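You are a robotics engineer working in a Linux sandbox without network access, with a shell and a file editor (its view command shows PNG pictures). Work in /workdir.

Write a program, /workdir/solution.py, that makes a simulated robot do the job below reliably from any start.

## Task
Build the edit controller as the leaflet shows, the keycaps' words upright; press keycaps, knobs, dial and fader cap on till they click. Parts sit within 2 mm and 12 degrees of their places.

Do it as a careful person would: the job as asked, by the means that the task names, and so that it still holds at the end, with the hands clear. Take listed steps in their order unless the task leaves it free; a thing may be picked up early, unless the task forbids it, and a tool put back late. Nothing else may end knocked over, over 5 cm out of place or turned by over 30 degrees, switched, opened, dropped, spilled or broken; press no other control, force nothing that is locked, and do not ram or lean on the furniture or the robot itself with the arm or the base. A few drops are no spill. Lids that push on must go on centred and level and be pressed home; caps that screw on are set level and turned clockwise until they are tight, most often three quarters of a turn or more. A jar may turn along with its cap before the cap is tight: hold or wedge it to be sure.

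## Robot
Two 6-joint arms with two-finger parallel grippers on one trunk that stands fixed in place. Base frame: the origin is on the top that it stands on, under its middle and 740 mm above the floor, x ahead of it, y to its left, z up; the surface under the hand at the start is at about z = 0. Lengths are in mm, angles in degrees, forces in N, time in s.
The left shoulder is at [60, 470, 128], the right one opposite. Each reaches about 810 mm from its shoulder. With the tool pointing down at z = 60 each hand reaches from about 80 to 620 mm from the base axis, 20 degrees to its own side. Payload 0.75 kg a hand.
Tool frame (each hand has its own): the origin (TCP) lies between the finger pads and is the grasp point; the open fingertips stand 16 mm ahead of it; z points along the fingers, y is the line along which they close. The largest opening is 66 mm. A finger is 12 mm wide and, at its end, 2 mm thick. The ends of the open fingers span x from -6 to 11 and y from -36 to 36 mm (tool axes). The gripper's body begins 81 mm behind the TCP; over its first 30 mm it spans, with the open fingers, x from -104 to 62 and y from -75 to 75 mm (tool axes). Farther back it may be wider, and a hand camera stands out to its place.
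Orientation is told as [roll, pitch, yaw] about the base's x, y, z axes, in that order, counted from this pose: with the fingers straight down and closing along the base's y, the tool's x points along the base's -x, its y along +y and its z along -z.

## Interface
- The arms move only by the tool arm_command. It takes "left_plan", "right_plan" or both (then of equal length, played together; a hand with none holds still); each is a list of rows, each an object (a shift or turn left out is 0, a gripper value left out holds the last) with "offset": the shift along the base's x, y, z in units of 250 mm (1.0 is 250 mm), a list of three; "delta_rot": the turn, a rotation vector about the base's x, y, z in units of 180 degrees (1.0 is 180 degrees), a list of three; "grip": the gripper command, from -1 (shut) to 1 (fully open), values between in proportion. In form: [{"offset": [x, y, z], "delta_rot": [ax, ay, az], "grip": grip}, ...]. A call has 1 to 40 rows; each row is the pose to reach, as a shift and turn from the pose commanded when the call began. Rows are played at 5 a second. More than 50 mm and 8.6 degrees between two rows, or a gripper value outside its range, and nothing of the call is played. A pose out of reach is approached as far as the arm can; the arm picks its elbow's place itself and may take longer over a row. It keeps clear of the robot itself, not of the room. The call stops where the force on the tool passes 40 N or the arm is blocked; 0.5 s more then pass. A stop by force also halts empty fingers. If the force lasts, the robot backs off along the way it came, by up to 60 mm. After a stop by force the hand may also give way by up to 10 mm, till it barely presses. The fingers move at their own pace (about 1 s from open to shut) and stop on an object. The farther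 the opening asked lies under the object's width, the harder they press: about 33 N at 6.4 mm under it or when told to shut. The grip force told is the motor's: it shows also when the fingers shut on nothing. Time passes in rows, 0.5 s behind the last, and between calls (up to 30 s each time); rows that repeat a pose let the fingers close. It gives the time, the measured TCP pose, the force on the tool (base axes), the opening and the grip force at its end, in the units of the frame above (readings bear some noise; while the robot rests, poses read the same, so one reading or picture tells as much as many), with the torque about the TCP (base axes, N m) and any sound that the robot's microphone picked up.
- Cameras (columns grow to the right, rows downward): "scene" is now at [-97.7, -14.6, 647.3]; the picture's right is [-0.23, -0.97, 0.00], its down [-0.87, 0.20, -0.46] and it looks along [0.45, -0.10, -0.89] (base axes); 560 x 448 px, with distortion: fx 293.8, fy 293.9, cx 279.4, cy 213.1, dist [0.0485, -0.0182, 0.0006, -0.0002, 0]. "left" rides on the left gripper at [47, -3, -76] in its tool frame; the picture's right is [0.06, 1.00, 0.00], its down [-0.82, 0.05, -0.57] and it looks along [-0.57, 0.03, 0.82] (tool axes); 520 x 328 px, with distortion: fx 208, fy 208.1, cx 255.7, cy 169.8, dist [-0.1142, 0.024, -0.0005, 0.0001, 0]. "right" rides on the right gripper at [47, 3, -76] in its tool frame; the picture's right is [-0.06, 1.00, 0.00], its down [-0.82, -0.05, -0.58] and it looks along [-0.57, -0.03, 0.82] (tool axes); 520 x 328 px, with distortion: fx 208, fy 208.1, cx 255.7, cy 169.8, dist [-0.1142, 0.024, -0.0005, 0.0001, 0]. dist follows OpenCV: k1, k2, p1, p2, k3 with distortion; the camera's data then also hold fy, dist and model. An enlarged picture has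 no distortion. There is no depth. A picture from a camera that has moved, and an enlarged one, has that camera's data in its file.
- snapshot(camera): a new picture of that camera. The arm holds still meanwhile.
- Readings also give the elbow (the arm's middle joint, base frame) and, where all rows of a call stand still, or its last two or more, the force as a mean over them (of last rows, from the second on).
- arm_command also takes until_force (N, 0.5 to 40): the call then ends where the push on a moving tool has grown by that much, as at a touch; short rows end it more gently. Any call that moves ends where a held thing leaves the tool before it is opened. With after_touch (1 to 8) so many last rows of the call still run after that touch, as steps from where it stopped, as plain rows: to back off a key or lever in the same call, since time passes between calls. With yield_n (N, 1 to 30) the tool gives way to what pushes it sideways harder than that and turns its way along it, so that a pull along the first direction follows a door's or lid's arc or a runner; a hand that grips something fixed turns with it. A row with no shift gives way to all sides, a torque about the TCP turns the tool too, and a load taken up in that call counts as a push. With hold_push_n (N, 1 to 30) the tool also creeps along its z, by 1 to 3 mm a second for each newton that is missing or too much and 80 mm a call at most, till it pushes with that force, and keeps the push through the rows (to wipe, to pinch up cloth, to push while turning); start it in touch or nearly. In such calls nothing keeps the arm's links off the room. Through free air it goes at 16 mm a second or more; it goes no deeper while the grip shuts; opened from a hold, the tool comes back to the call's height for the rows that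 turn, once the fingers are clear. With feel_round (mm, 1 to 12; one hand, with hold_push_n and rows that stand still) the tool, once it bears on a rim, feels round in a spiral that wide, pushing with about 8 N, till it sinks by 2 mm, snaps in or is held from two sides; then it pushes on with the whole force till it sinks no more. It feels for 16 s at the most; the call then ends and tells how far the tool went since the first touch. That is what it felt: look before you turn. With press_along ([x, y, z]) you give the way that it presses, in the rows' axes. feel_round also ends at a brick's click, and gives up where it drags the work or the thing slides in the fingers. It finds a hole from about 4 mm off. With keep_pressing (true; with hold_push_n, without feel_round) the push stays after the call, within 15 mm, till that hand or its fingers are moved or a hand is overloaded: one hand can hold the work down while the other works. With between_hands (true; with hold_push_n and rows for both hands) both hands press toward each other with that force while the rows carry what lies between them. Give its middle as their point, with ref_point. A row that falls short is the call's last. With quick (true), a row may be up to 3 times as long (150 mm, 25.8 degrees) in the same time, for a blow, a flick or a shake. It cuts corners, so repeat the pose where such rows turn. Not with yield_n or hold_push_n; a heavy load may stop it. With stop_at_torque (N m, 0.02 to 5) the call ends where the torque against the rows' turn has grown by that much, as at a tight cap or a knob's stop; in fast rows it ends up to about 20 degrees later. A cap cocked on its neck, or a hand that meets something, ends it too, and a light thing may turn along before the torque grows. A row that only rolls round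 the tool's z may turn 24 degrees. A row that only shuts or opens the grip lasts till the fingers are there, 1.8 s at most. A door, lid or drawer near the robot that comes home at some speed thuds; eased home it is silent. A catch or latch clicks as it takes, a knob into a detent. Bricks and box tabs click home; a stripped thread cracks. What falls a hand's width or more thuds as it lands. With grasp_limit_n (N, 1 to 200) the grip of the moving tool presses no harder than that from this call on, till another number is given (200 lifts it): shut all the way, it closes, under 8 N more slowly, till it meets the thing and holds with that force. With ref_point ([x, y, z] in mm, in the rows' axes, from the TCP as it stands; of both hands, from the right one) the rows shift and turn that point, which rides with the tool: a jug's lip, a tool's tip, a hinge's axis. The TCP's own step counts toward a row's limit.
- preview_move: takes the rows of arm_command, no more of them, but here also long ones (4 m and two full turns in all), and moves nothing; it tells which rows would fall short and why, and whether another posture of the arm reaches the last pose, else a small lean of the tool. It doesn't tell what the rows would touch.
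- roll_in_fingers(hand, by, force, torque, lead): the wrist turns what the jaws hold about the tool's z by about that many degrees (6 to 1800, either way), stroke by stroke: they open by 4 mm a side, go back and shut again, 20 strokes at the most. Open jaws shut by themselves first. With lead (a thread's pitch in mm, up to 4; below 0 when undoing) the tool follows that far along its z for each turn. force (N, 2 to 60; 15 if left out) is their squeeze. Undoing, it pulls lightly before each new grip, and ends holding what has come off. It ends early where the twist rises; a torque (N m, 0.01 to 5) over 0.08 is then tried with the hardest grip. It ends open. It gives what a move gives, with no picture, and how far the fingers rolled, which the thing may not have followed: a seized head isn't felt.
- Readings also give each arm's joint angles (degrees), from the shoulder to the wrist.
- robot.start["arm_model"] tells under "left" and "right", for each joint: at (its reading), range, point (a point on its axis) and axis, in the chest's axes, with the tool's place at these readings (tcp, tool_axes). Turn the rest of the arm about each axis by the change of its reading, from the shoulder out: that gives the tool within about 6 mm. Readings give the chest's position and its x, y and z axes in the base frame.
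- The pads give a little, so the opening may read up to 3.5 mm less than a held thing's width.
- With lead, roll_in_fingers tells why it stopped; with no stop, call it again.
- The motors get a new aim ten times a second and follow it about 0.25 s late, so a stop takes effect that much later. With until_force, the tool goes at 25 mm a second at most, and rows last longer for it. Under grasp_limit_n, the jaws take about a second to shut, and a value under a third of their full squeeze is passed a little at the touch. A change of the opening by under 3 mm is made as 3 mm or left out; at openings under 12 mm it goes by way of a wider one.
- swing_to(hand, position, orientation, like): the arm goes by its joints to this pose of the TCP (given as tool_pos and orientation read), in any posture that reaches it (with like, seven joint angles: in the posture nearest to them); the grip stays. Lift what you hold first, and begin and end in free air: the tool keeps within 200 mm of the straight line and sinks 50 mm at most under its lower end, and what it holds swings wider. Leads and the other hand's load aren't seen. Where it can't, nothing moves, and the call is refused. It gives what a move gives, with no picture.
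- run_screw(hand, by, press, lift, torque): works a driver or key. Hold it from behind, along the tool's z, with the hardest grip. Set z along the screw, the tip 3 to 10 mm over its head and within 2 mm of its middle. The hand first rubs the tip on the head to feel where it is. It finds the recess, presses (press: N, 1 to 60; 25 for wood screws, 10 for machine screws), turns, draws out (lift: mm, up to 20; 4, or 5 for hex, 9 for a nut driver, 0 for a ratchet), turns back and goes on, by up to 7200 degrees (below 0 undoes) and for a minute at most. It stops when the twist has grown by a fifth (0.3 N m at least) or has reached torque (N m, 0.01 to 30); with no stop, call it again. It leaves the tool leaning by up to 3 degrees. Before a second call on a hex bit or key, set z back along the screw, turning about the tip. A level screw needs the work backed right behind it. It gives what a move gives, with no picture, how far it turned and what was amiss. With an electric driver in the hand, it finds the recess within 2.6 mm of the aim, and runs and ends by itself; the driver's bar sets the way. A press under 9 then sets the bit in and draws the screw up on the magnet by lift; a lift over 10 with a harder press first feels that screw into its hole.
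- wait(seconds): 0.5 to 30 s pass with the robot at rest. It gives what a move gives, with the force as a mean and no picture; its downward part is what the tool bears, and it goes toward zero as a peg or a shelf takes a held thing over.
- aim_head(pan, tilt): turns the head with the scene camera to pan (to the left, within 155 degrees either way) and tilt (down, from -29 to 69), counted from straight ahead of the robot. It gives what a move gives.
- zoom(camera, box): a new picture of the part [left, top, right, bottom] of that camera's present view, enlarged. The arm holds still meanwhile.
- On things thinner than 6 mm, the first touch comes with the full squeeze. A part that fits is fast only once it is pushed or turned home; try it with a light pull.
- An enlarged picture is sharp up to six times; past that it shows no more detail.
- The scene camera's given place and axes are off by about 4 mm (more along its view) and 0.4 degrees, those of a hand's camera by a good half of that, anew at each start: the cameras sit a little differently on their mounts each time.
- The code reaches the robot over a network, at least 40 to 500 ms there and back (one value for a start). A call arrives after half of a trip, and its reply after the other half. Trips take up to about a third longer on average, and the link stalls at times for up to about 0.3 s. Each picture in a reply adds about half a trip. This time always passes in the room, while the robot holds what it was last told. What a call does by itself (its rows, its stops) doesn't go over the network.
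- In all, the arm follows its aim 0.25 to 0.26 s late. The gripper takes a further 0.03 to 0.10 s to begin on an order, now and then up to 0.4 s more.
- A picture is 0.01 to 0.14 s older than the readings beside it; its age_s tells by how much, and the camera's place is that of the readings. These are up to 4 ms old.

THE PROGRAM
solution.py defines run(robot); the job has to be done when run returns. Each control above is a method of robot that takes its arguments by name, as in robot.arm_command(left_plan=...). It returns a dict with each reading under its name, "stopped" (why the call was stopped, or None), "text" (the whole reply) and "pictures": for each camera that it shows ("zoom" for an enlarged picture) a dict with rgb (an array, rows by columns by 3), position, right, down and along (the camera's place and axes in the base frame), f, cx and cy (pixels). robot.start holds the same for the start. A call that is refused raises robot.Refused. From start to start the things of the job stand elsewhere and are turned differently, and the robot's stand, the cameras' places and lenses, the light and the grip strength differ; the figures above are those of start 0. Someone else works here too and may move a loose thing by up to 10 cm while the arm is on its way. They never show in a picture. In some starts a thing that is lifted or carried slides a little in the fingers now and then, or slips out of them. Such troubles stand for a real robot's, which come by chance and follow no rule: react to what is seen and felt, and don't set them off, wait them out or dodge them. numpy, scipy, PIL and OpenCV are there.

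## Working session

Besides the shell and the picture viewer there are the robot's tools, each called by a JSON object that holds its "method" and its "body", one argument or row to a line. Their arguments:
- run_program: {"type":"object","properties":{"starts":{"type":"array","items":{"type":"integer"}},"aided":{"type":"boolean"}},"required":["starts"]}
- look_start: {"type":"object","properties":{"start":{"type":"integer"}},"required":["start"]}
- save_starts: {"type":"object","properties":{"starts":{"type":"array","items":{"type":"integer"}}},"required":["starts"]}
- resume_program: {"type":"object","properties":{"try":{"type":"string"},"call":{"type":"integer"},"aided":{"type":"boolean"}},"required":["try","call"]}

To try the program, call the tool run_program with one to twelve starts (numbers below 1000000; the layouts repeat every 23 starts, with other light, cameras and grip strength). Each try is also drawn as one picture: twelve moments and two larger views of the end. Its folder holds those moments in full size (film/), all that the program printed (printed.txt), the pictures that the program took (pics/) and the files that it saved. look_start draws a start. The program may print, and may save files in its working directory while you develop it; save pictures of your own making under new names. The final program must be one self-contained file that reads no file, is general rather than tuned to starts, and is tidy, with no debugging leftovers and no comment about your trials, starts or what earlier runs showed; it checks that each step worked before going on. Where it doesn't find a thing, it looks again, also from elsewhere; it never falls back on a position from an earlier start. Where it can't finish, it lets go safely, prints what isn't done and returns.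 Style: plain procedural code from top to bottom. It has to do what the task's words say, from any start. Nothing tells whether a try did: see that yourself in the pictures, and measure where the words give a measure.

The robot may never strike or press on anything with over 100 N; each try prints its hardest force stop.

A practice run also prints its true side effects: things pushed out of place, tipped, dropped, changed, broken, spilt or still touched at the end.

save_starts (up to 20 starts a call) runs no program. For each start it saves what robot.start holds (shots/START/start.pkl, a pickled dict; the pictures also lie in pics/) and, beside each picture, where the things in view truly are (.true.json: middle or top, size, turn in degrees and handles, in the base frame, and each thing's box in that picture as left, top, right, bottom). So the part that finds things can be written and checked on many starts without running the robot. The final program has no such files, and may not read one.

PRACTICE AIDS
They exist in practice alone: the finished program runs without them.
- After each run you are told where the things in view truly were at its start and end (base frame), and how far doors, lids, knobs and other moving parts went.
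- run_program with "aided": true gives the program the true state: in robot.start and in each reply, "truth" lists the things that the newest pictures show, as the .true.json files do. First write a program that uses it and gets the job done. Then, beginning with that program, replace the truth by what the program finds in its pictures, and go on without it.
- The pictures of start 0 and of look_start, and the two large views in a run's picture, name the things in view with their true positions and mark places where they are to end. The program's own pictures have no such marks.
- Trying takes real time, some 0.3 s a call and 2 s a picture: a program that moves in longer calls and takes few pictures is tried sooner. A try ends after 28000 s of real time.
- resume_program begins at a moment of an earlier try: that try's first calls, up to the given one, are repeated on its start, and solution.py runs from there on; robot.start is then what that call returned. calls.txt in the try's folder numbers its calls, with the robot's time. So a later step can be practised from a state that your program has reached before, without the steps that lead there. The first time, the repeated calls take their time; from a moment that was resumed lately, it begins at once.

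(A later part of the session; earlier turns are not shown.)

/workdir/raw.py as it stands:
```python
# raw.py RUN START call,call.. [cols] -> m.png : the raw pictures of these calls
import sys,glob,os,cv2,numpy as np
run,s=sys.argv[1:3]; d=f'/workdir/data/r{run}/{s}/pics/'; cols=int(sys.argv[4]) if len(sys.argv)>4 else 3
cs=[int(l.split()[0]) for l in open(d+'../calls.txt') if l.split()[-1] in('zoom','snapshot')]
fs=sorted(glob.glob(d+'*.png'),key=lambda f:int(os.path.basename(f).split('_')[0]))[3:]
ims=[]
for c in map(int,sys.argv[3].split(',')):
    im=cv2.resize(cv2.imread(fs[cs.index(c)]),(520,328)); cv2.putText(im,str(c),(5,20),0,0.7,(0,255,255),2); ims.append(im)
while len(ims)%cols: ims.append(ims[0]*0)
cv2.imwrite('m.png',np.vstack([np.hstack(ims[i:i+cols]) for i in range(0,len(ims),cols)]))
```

```bash
cd /workdir && cat > endcrop.py <<'E'
import cv2,numpy as np,glob
ims=[]
for s in (3016,3022,3029,3030,3032,3034):
    im=cv2.imread(f'data/r35/{s}/film.png'); print(s,im.shape)
E
python3 endcrop.py; sed -n 165,186p data/r35/3016/calls.txt; echo; sed -n 165,185p data/r35/3034/calls.txt; echo; sed -n 205,226p data/r35/3035/calls.txt
```

```text
3016 (1000, 1280, 3)
3022 (1000, 1280, 3)
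3029 (1000, 1280, 3)
3030 (1000, 1280, 3)
3032 (1000, 1280, 3)
3034 (1000, 1280, 3)
165 274.1 s arm_command
166 275.4 s arm_command
167 275.6 s zoom
168 277.1 s arm_command
169 278.3 s arm_command
170 279.8 s arm_command
171 281.5 s arm_command
172 281.6 s zoom
173 282.0 s zoom
174 283.4 s arm_command
175 286.4 s arm_command
176 290.1 s arm_command
177 290.3 s zoom
178 291.5 s arm_command
179 294.6 s arm_command
180 294.7 s snapshot
181 295.0 s zoom
182 295.2 s zoom
183 295.5 s zoom
184 295.7 s zoom
185 295.9 s zoom
186 296.3 s zoom

165 212.4 s arm_command
166 212.5 s zoom
167 214.1 s arm_command
168 215.3 s arm_command
169 216.8 s arm_command
170 218.4 s arm_command
171 218.5 s zoom
172 218.8 s zoom
173 220.0 s arm_command
174 223.0 s arm_command
175 225.4 s arm_command
176 225.4 s zoom
177 226.5 s arm_command
178 228.1 s arm_command
179 228.2 s snapshot
180 228.4 s zoom
181 228.5 s zoom
182 228.7 s zoom
183 228.8 s zoom
184 228.9 s zoom
185 229.1 s zoom

205 318.9 s arm_command
206 320.2 s arm_command
207 321.6 s arm_command
208 323.2 s arm_command
209 323.3 s zoom
210 323.7 s zoom
211 325.0 s arm_command
212 328.0 s arm_command
213 331.2 s arm_command
214 331.3 s zoom
215 334.0 s arm_command
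216 335.4 s arm_command
217 337.0 s arm_command
218 338.6 s arm_command
219 339.7 s arm_command
220 342.3 s arm_command
221 342.4 s snapshot
222 342.6 s zoom
223 342.8 s zoom
224 342.9 s zoom
225 343.1 s zoom
226 343.3 s zoom
```

View /workdir/data/r35/3016/film.png

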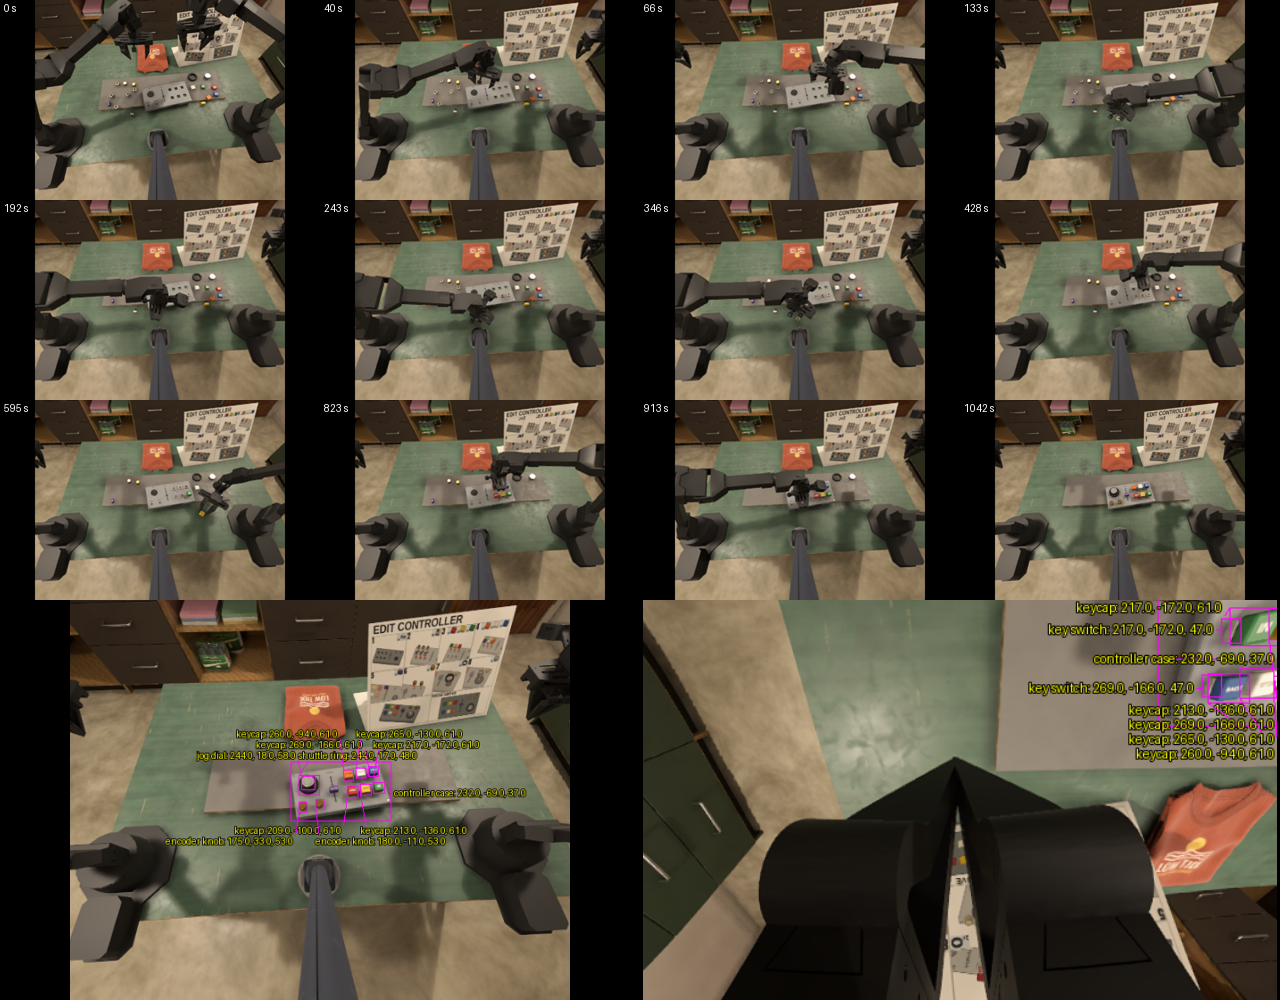

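```bash
cd /workdir && cat > endcrop.py <<'E'
import cv2,numpy as np,glob
ims=[]
for s in (3016,3022,3029,3030,3032,3034):
    im=cv2.imread(glob.glob(f'data/r35/{s}/film/11_*.png')[0])
    c=im[130:250,220:430]
    c=cv2.resize(c,None,fx=3,fy=3,interpolation=cv2.INTER_CUBIC); cv2.putText(c,str(s),(5,20),0,0.7,(0,255,255),2); ims.append(c)
cv2.imwrite('endcrop.png',np.vstack([np.hstack(ims[i:i+2]) for i in range(0,6,2)]))
E
python3 endcrop.py
python3 raw.py 35 3016 167,172,177; cp m.png a1.png
python3 raw.py 35 3034 166,171,176; cp m.png a2.png
python3 raw.py 35 3035 209,210,214; cp m.png a3.png
python3 -c "
import cv2,numpy as np
cv2.imwrite('intr.png',np.vstack([cv2.imread(f'a{i}.png') for i in (1,2,3)]))"
```

```text
(no output)
```

View /workdir/endcrop.png

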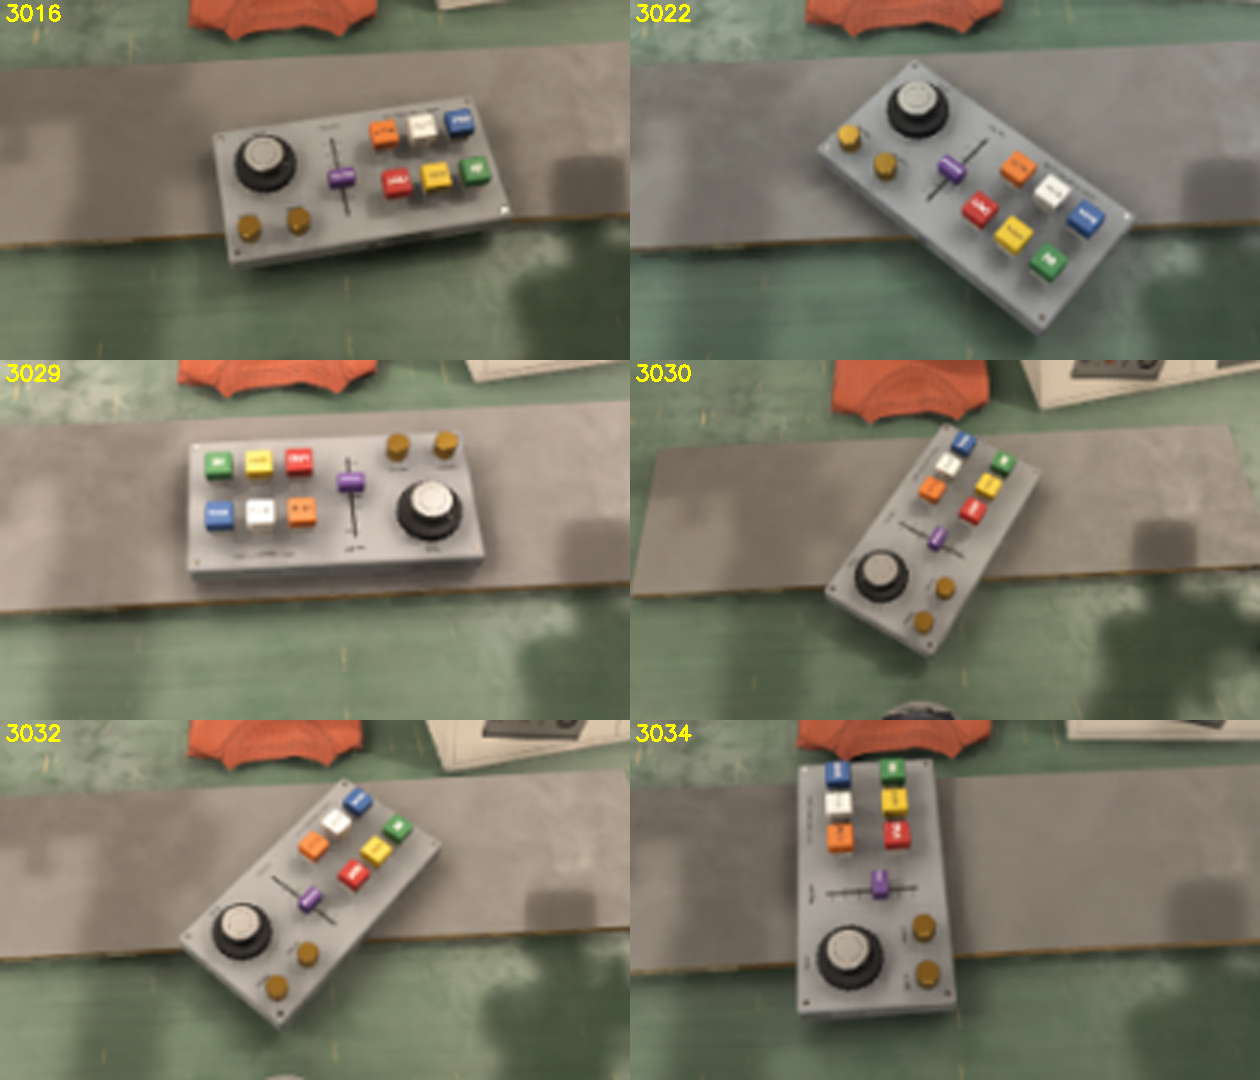

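View /workdir/intr.png

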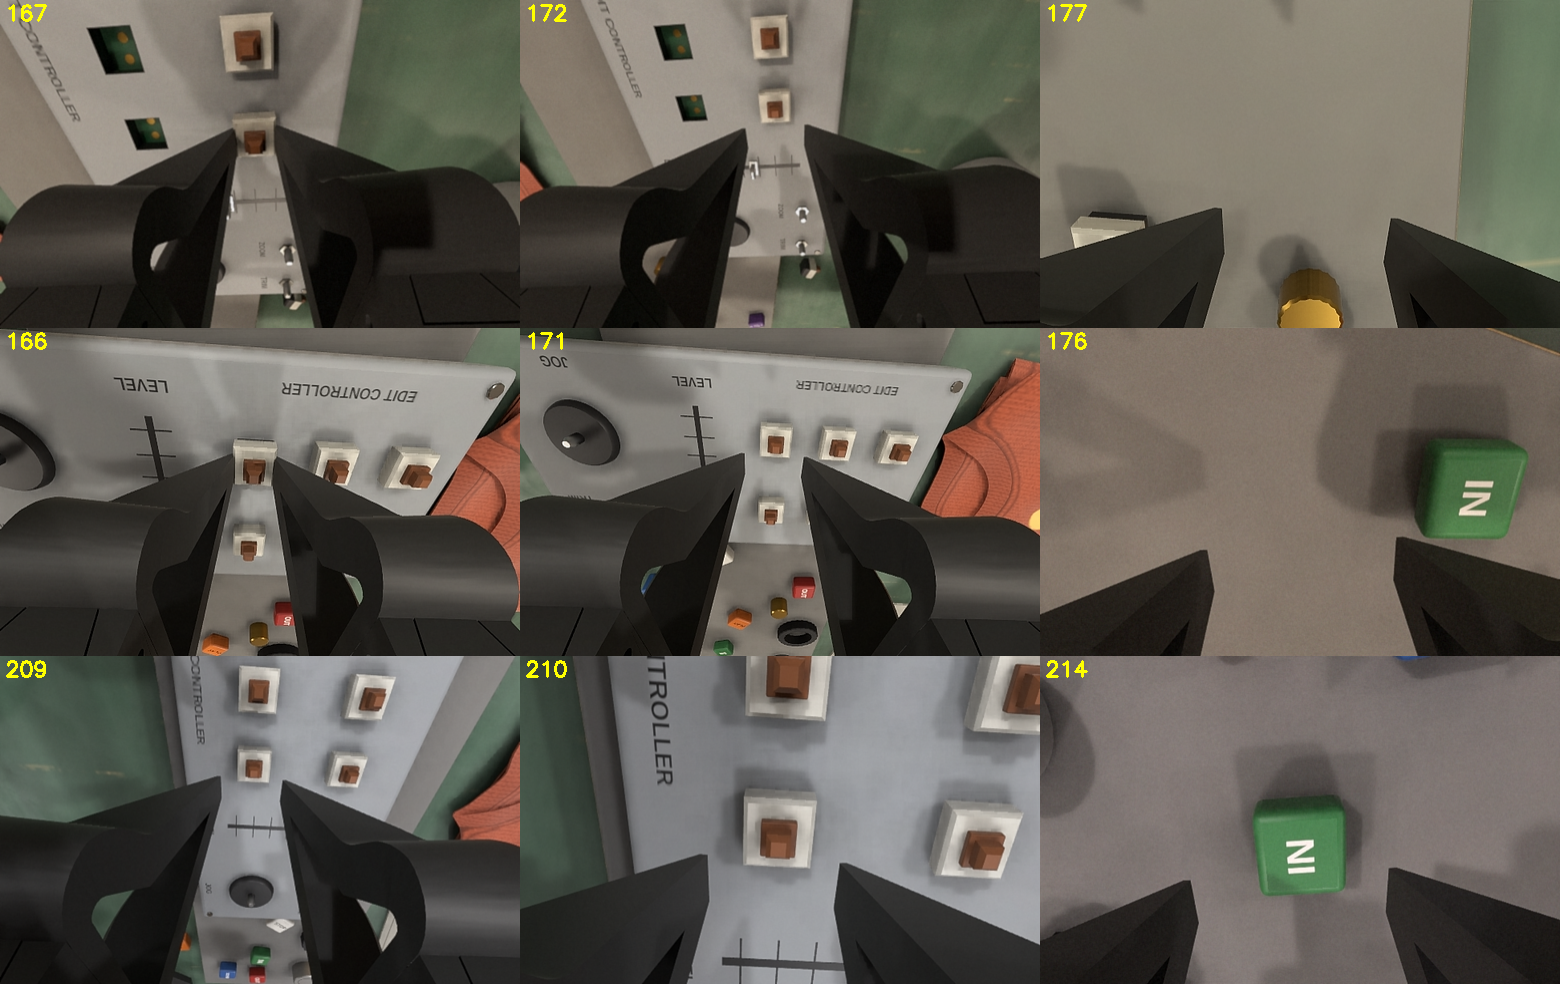

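```bash
cd /workdir && cat > cmp3.py <<'E'
import glob,os,cv2,numpy as np
rows=[]
for s,a,b in ((3016,53,180),(3034,55,179),(3035,53,221)):
    d=f'data/r35/{s}/pics/'
    cs=[int(l.split()[0]) for l in open(d+'../calls.txt') if l.split()[-1] in('zoom','snapshot')]
    fs=sorted(glob.glob(d+'*.png'),key=lambda f:int(os.path.basename(f).split('_')[0]))[3:]
    r=[]
    for c in (a,b):
        im=cv2.imread(fs[cs.index(c)])[130:290,130:450]
        im=cv2.resize(im,None,fx=2.4,fy=2.4,interpolation=cv2.INTER_CUBIC); cv2.putText(im,f'{s} call {c}',(5,20),0,0.7,(0,255,255),2); r.append(im)
    rows.append(np.hstack(r))
cv2.imwrite('cmp3.png',np.vstack(rows))
E
python3 cmp3.py; grep -n "^def " solution.py | sed -n 1,200p | tr '\n' ' '
```

```text
29:def rx(angle): 34:def ry(angle): 39:def rz(angle): 44:def turn(vector): 48:def turn_vector(matrix): 52:def frame(rotation=None, position=(0, 0, 0)): 60:def shift(x, y, z): 64:def moved(pose, vector): 68:def apply(pose, points): 72:def twist(change): 77:def untwist(pose): 81:def unit(vector): 85:def angle_between(a, b): 89:def turn_onto(a, b): 100:def piece(material, points): 107:def mark(material, points, side=1): 111:def oblong(width, depth, z, x=0.0, y=0.0): 115:def circle(diameter, z, x=0.0, y=0.0, corners=32): 120:def square_piece(material, *levels): 124:def round_piece(material, *levels, x=0.0, y=0.0): 128:def rounded_block(material, width, depth, height, radius): 135:def prism(width, depth, low, high, x=0.0, y=0.0): 142:def placed(shape, pose): 181:def new_kind(name, shape, colour, count, sides, grip, word=None): 202:def new_step(kind, place, height, entry): 214:def as_view(picture, camera=None, white=(1, 1, 1)): 223:def project(view, points): 228:def ray(view, pixels): 233:def on_level(view, pixels, z): 239:def inside(view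, pixels, margin=3): 244:def sample(image, pixels): 249:def ramp(value, low, high): 253:def likeness(rgb, material): 263:def covered(points, eye, pieces, margin=-0.05): 282:def in_front(view, pose, corners): 291:def outline(view, shape, pose, blockers=(), spacing=4.0): 328:def edge_strength(inner, outer, material): 341:def edge_profiles(view, pixels, normals, materials, reach): 361:def pixel_motion(view, pose, places, normals): 369:def best_shift(view, pixels, normals, materials, reach, stride=1): 386:def fit(view, shape, guess, doubt, blockers=(), search=0.0, widths=(4, 2.5, 1.5, 1, 0.7), spacing=4.0): 442:def chain(hand, joints): 455:def solve(hand, pose): 467:def new_arm(robot, hand): 478:def take_readings(arm, reply): 486:def listen(arm, reply): 490:def tool_pose(arm, joints=None, errors=None): 495:def camera_pose(arm, joints=None, errors=None): 500:def joints_for(arm, pose): 504:def in_reach(joints): 508:def leg(arm, start, end, stride): 521:def command(arm, aims, gap=None, stride=45.0): 547:def go(arm, poses, stride=40.0, gap=None): 559:def overhead(arm, pose): 570:def rise(arm): 585:def park(arm): 591:def travel(cell, arm, pose, gap=None): 604:def close_in(arm, pose): 617:def pushing(arm, joints, force): 623:def bear(arm, up, force): 628:def lower(arm, pose, up, sink): 637:def fingers(gap): 644:def look(arm, point=None, times=1.5): 663:def fit_errors(arm, sightings, case): 675:def viewpoint(arm, target, yaw, lean, distance): 687:def calibrate(cell, arm, turned): 716:def wide_picture(robot): 728:def stitched(tiles): 743:def from_above(view, z, step): 749:def best_matches(image, places, draw, size, yaws, count): 763:def rim(x, y, width, depth, band): 770:def find_board(view, case): 783:def case_drawing(x, y): 789:def find_case(view, mounted, last=None): 803:def case_colour(view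, case): 815:def firm_solids(cell): 821:def clearance(points, solids): 826:def middle(part): 830:def sunk(solids, kind, pose): 835:def come_to_rest(solids, view, kind, pose): 848:def leads(view, kind, scale): 869:def attitudes(kind): 880:def about_middle(pose, kind, spread): 887:def refine(solids, view, kind, pose, leaning, blockers): 898:def lookalike(cell, view, kind, pose): 908:def locate(cell, view, kind, pixel, point, groups): 933:def hidden_share(view, kind, pose): 942:def missing(cell, kind): 947:def find_parts(cell, view, kinds): 975:def mounted_shapes(cell): 979:def head_view(cell): 1000:def take_stock(cell, view): 1014:def survey(cell): 1022:def face_drawing(kind, top): 1039:def face_match(view, kind, pose): 1056:def read_faces(view, kind, pose): 1084:def surroundings(cell, but=None): 1091:def crowding(room, tool, gap): 1101:def strain(arm, tool): 1116:def tilt_cost(tilt): 1120:def grasps(kind, pose, tilts): 1139:def takes(cell, part, room, tilts, limit): 1154:def best_seat(cell, room, arm, step, hold, width): 1165:def rests(kind, hold): 1183:def free_spots(cell, room, arm, part, step): 1204:def placings(room, move, spot, tilt, below): 1216:def best_move(cell, room, part, step, stops, limit): 1240:def plan(cell, parts, step, fewest): 1255:def recognise(cell, arm, part, times): 1281:def lookout(cell, part): 1295:def inspect(cell, part): 1306:def search(cell, kind): 1321:def holding(arm): 1328:def let_go(arm): 1336:def pick(cell, move): 1361:def set_down(cell, arm, release, rest): 1377:def put_aside(cell, arm, step): 1394:def measure_hold(arm): 1418:def measure_case(cell, arm, kind, pose, otherwise=None): 1435:def slide_on(cell, arm, step, target): 1449:def redo_switch(cell, step): 1456:def set_on(cell, arm, step, target): 1491:def spiral(tries): 1495:def seated(cell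, arm, step, target): 1511:def found_seated(cell, step): 1517:def press(cell, arm, step, lean, offset, tries): 1538:def press_home(cell, arm, step): 1551:def mount(cell, arm, step): 1572:def get_ready(cell): 1588:def next_move(cell, parts, step): 1599:def work_on(cell, step): 1638:def next_step(cell): 1642:def run(robot): 
```

View /workdir/cmp3.png

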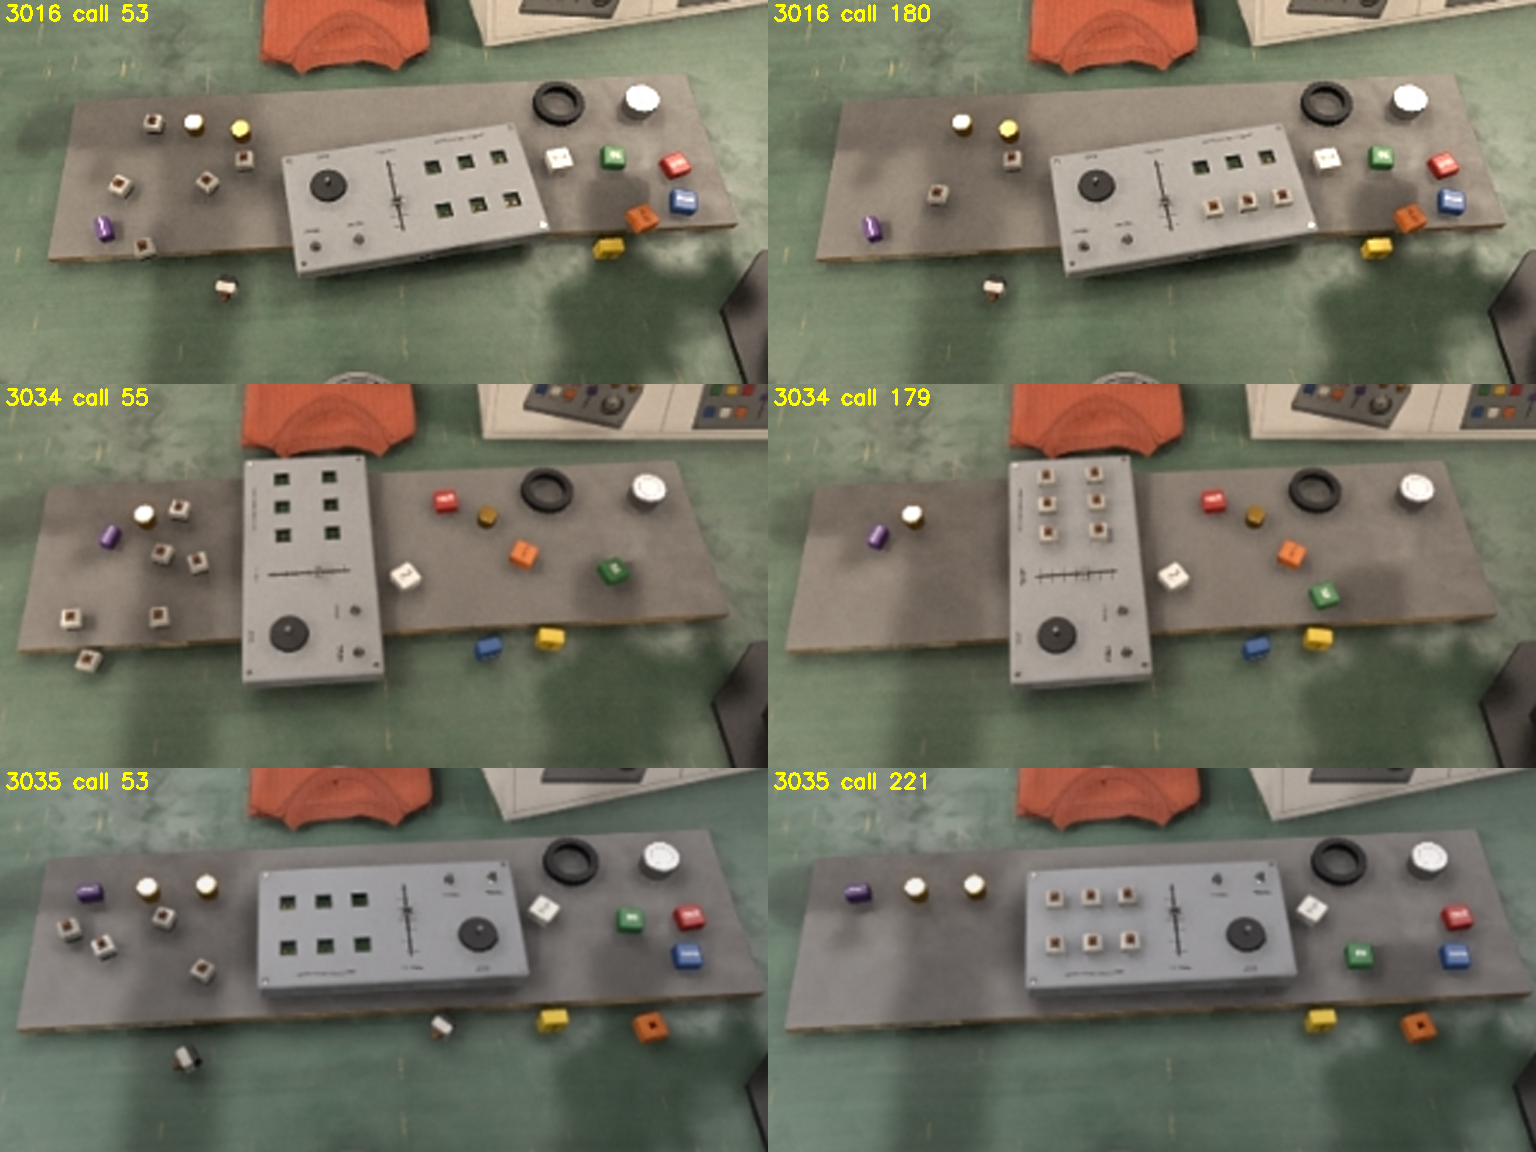

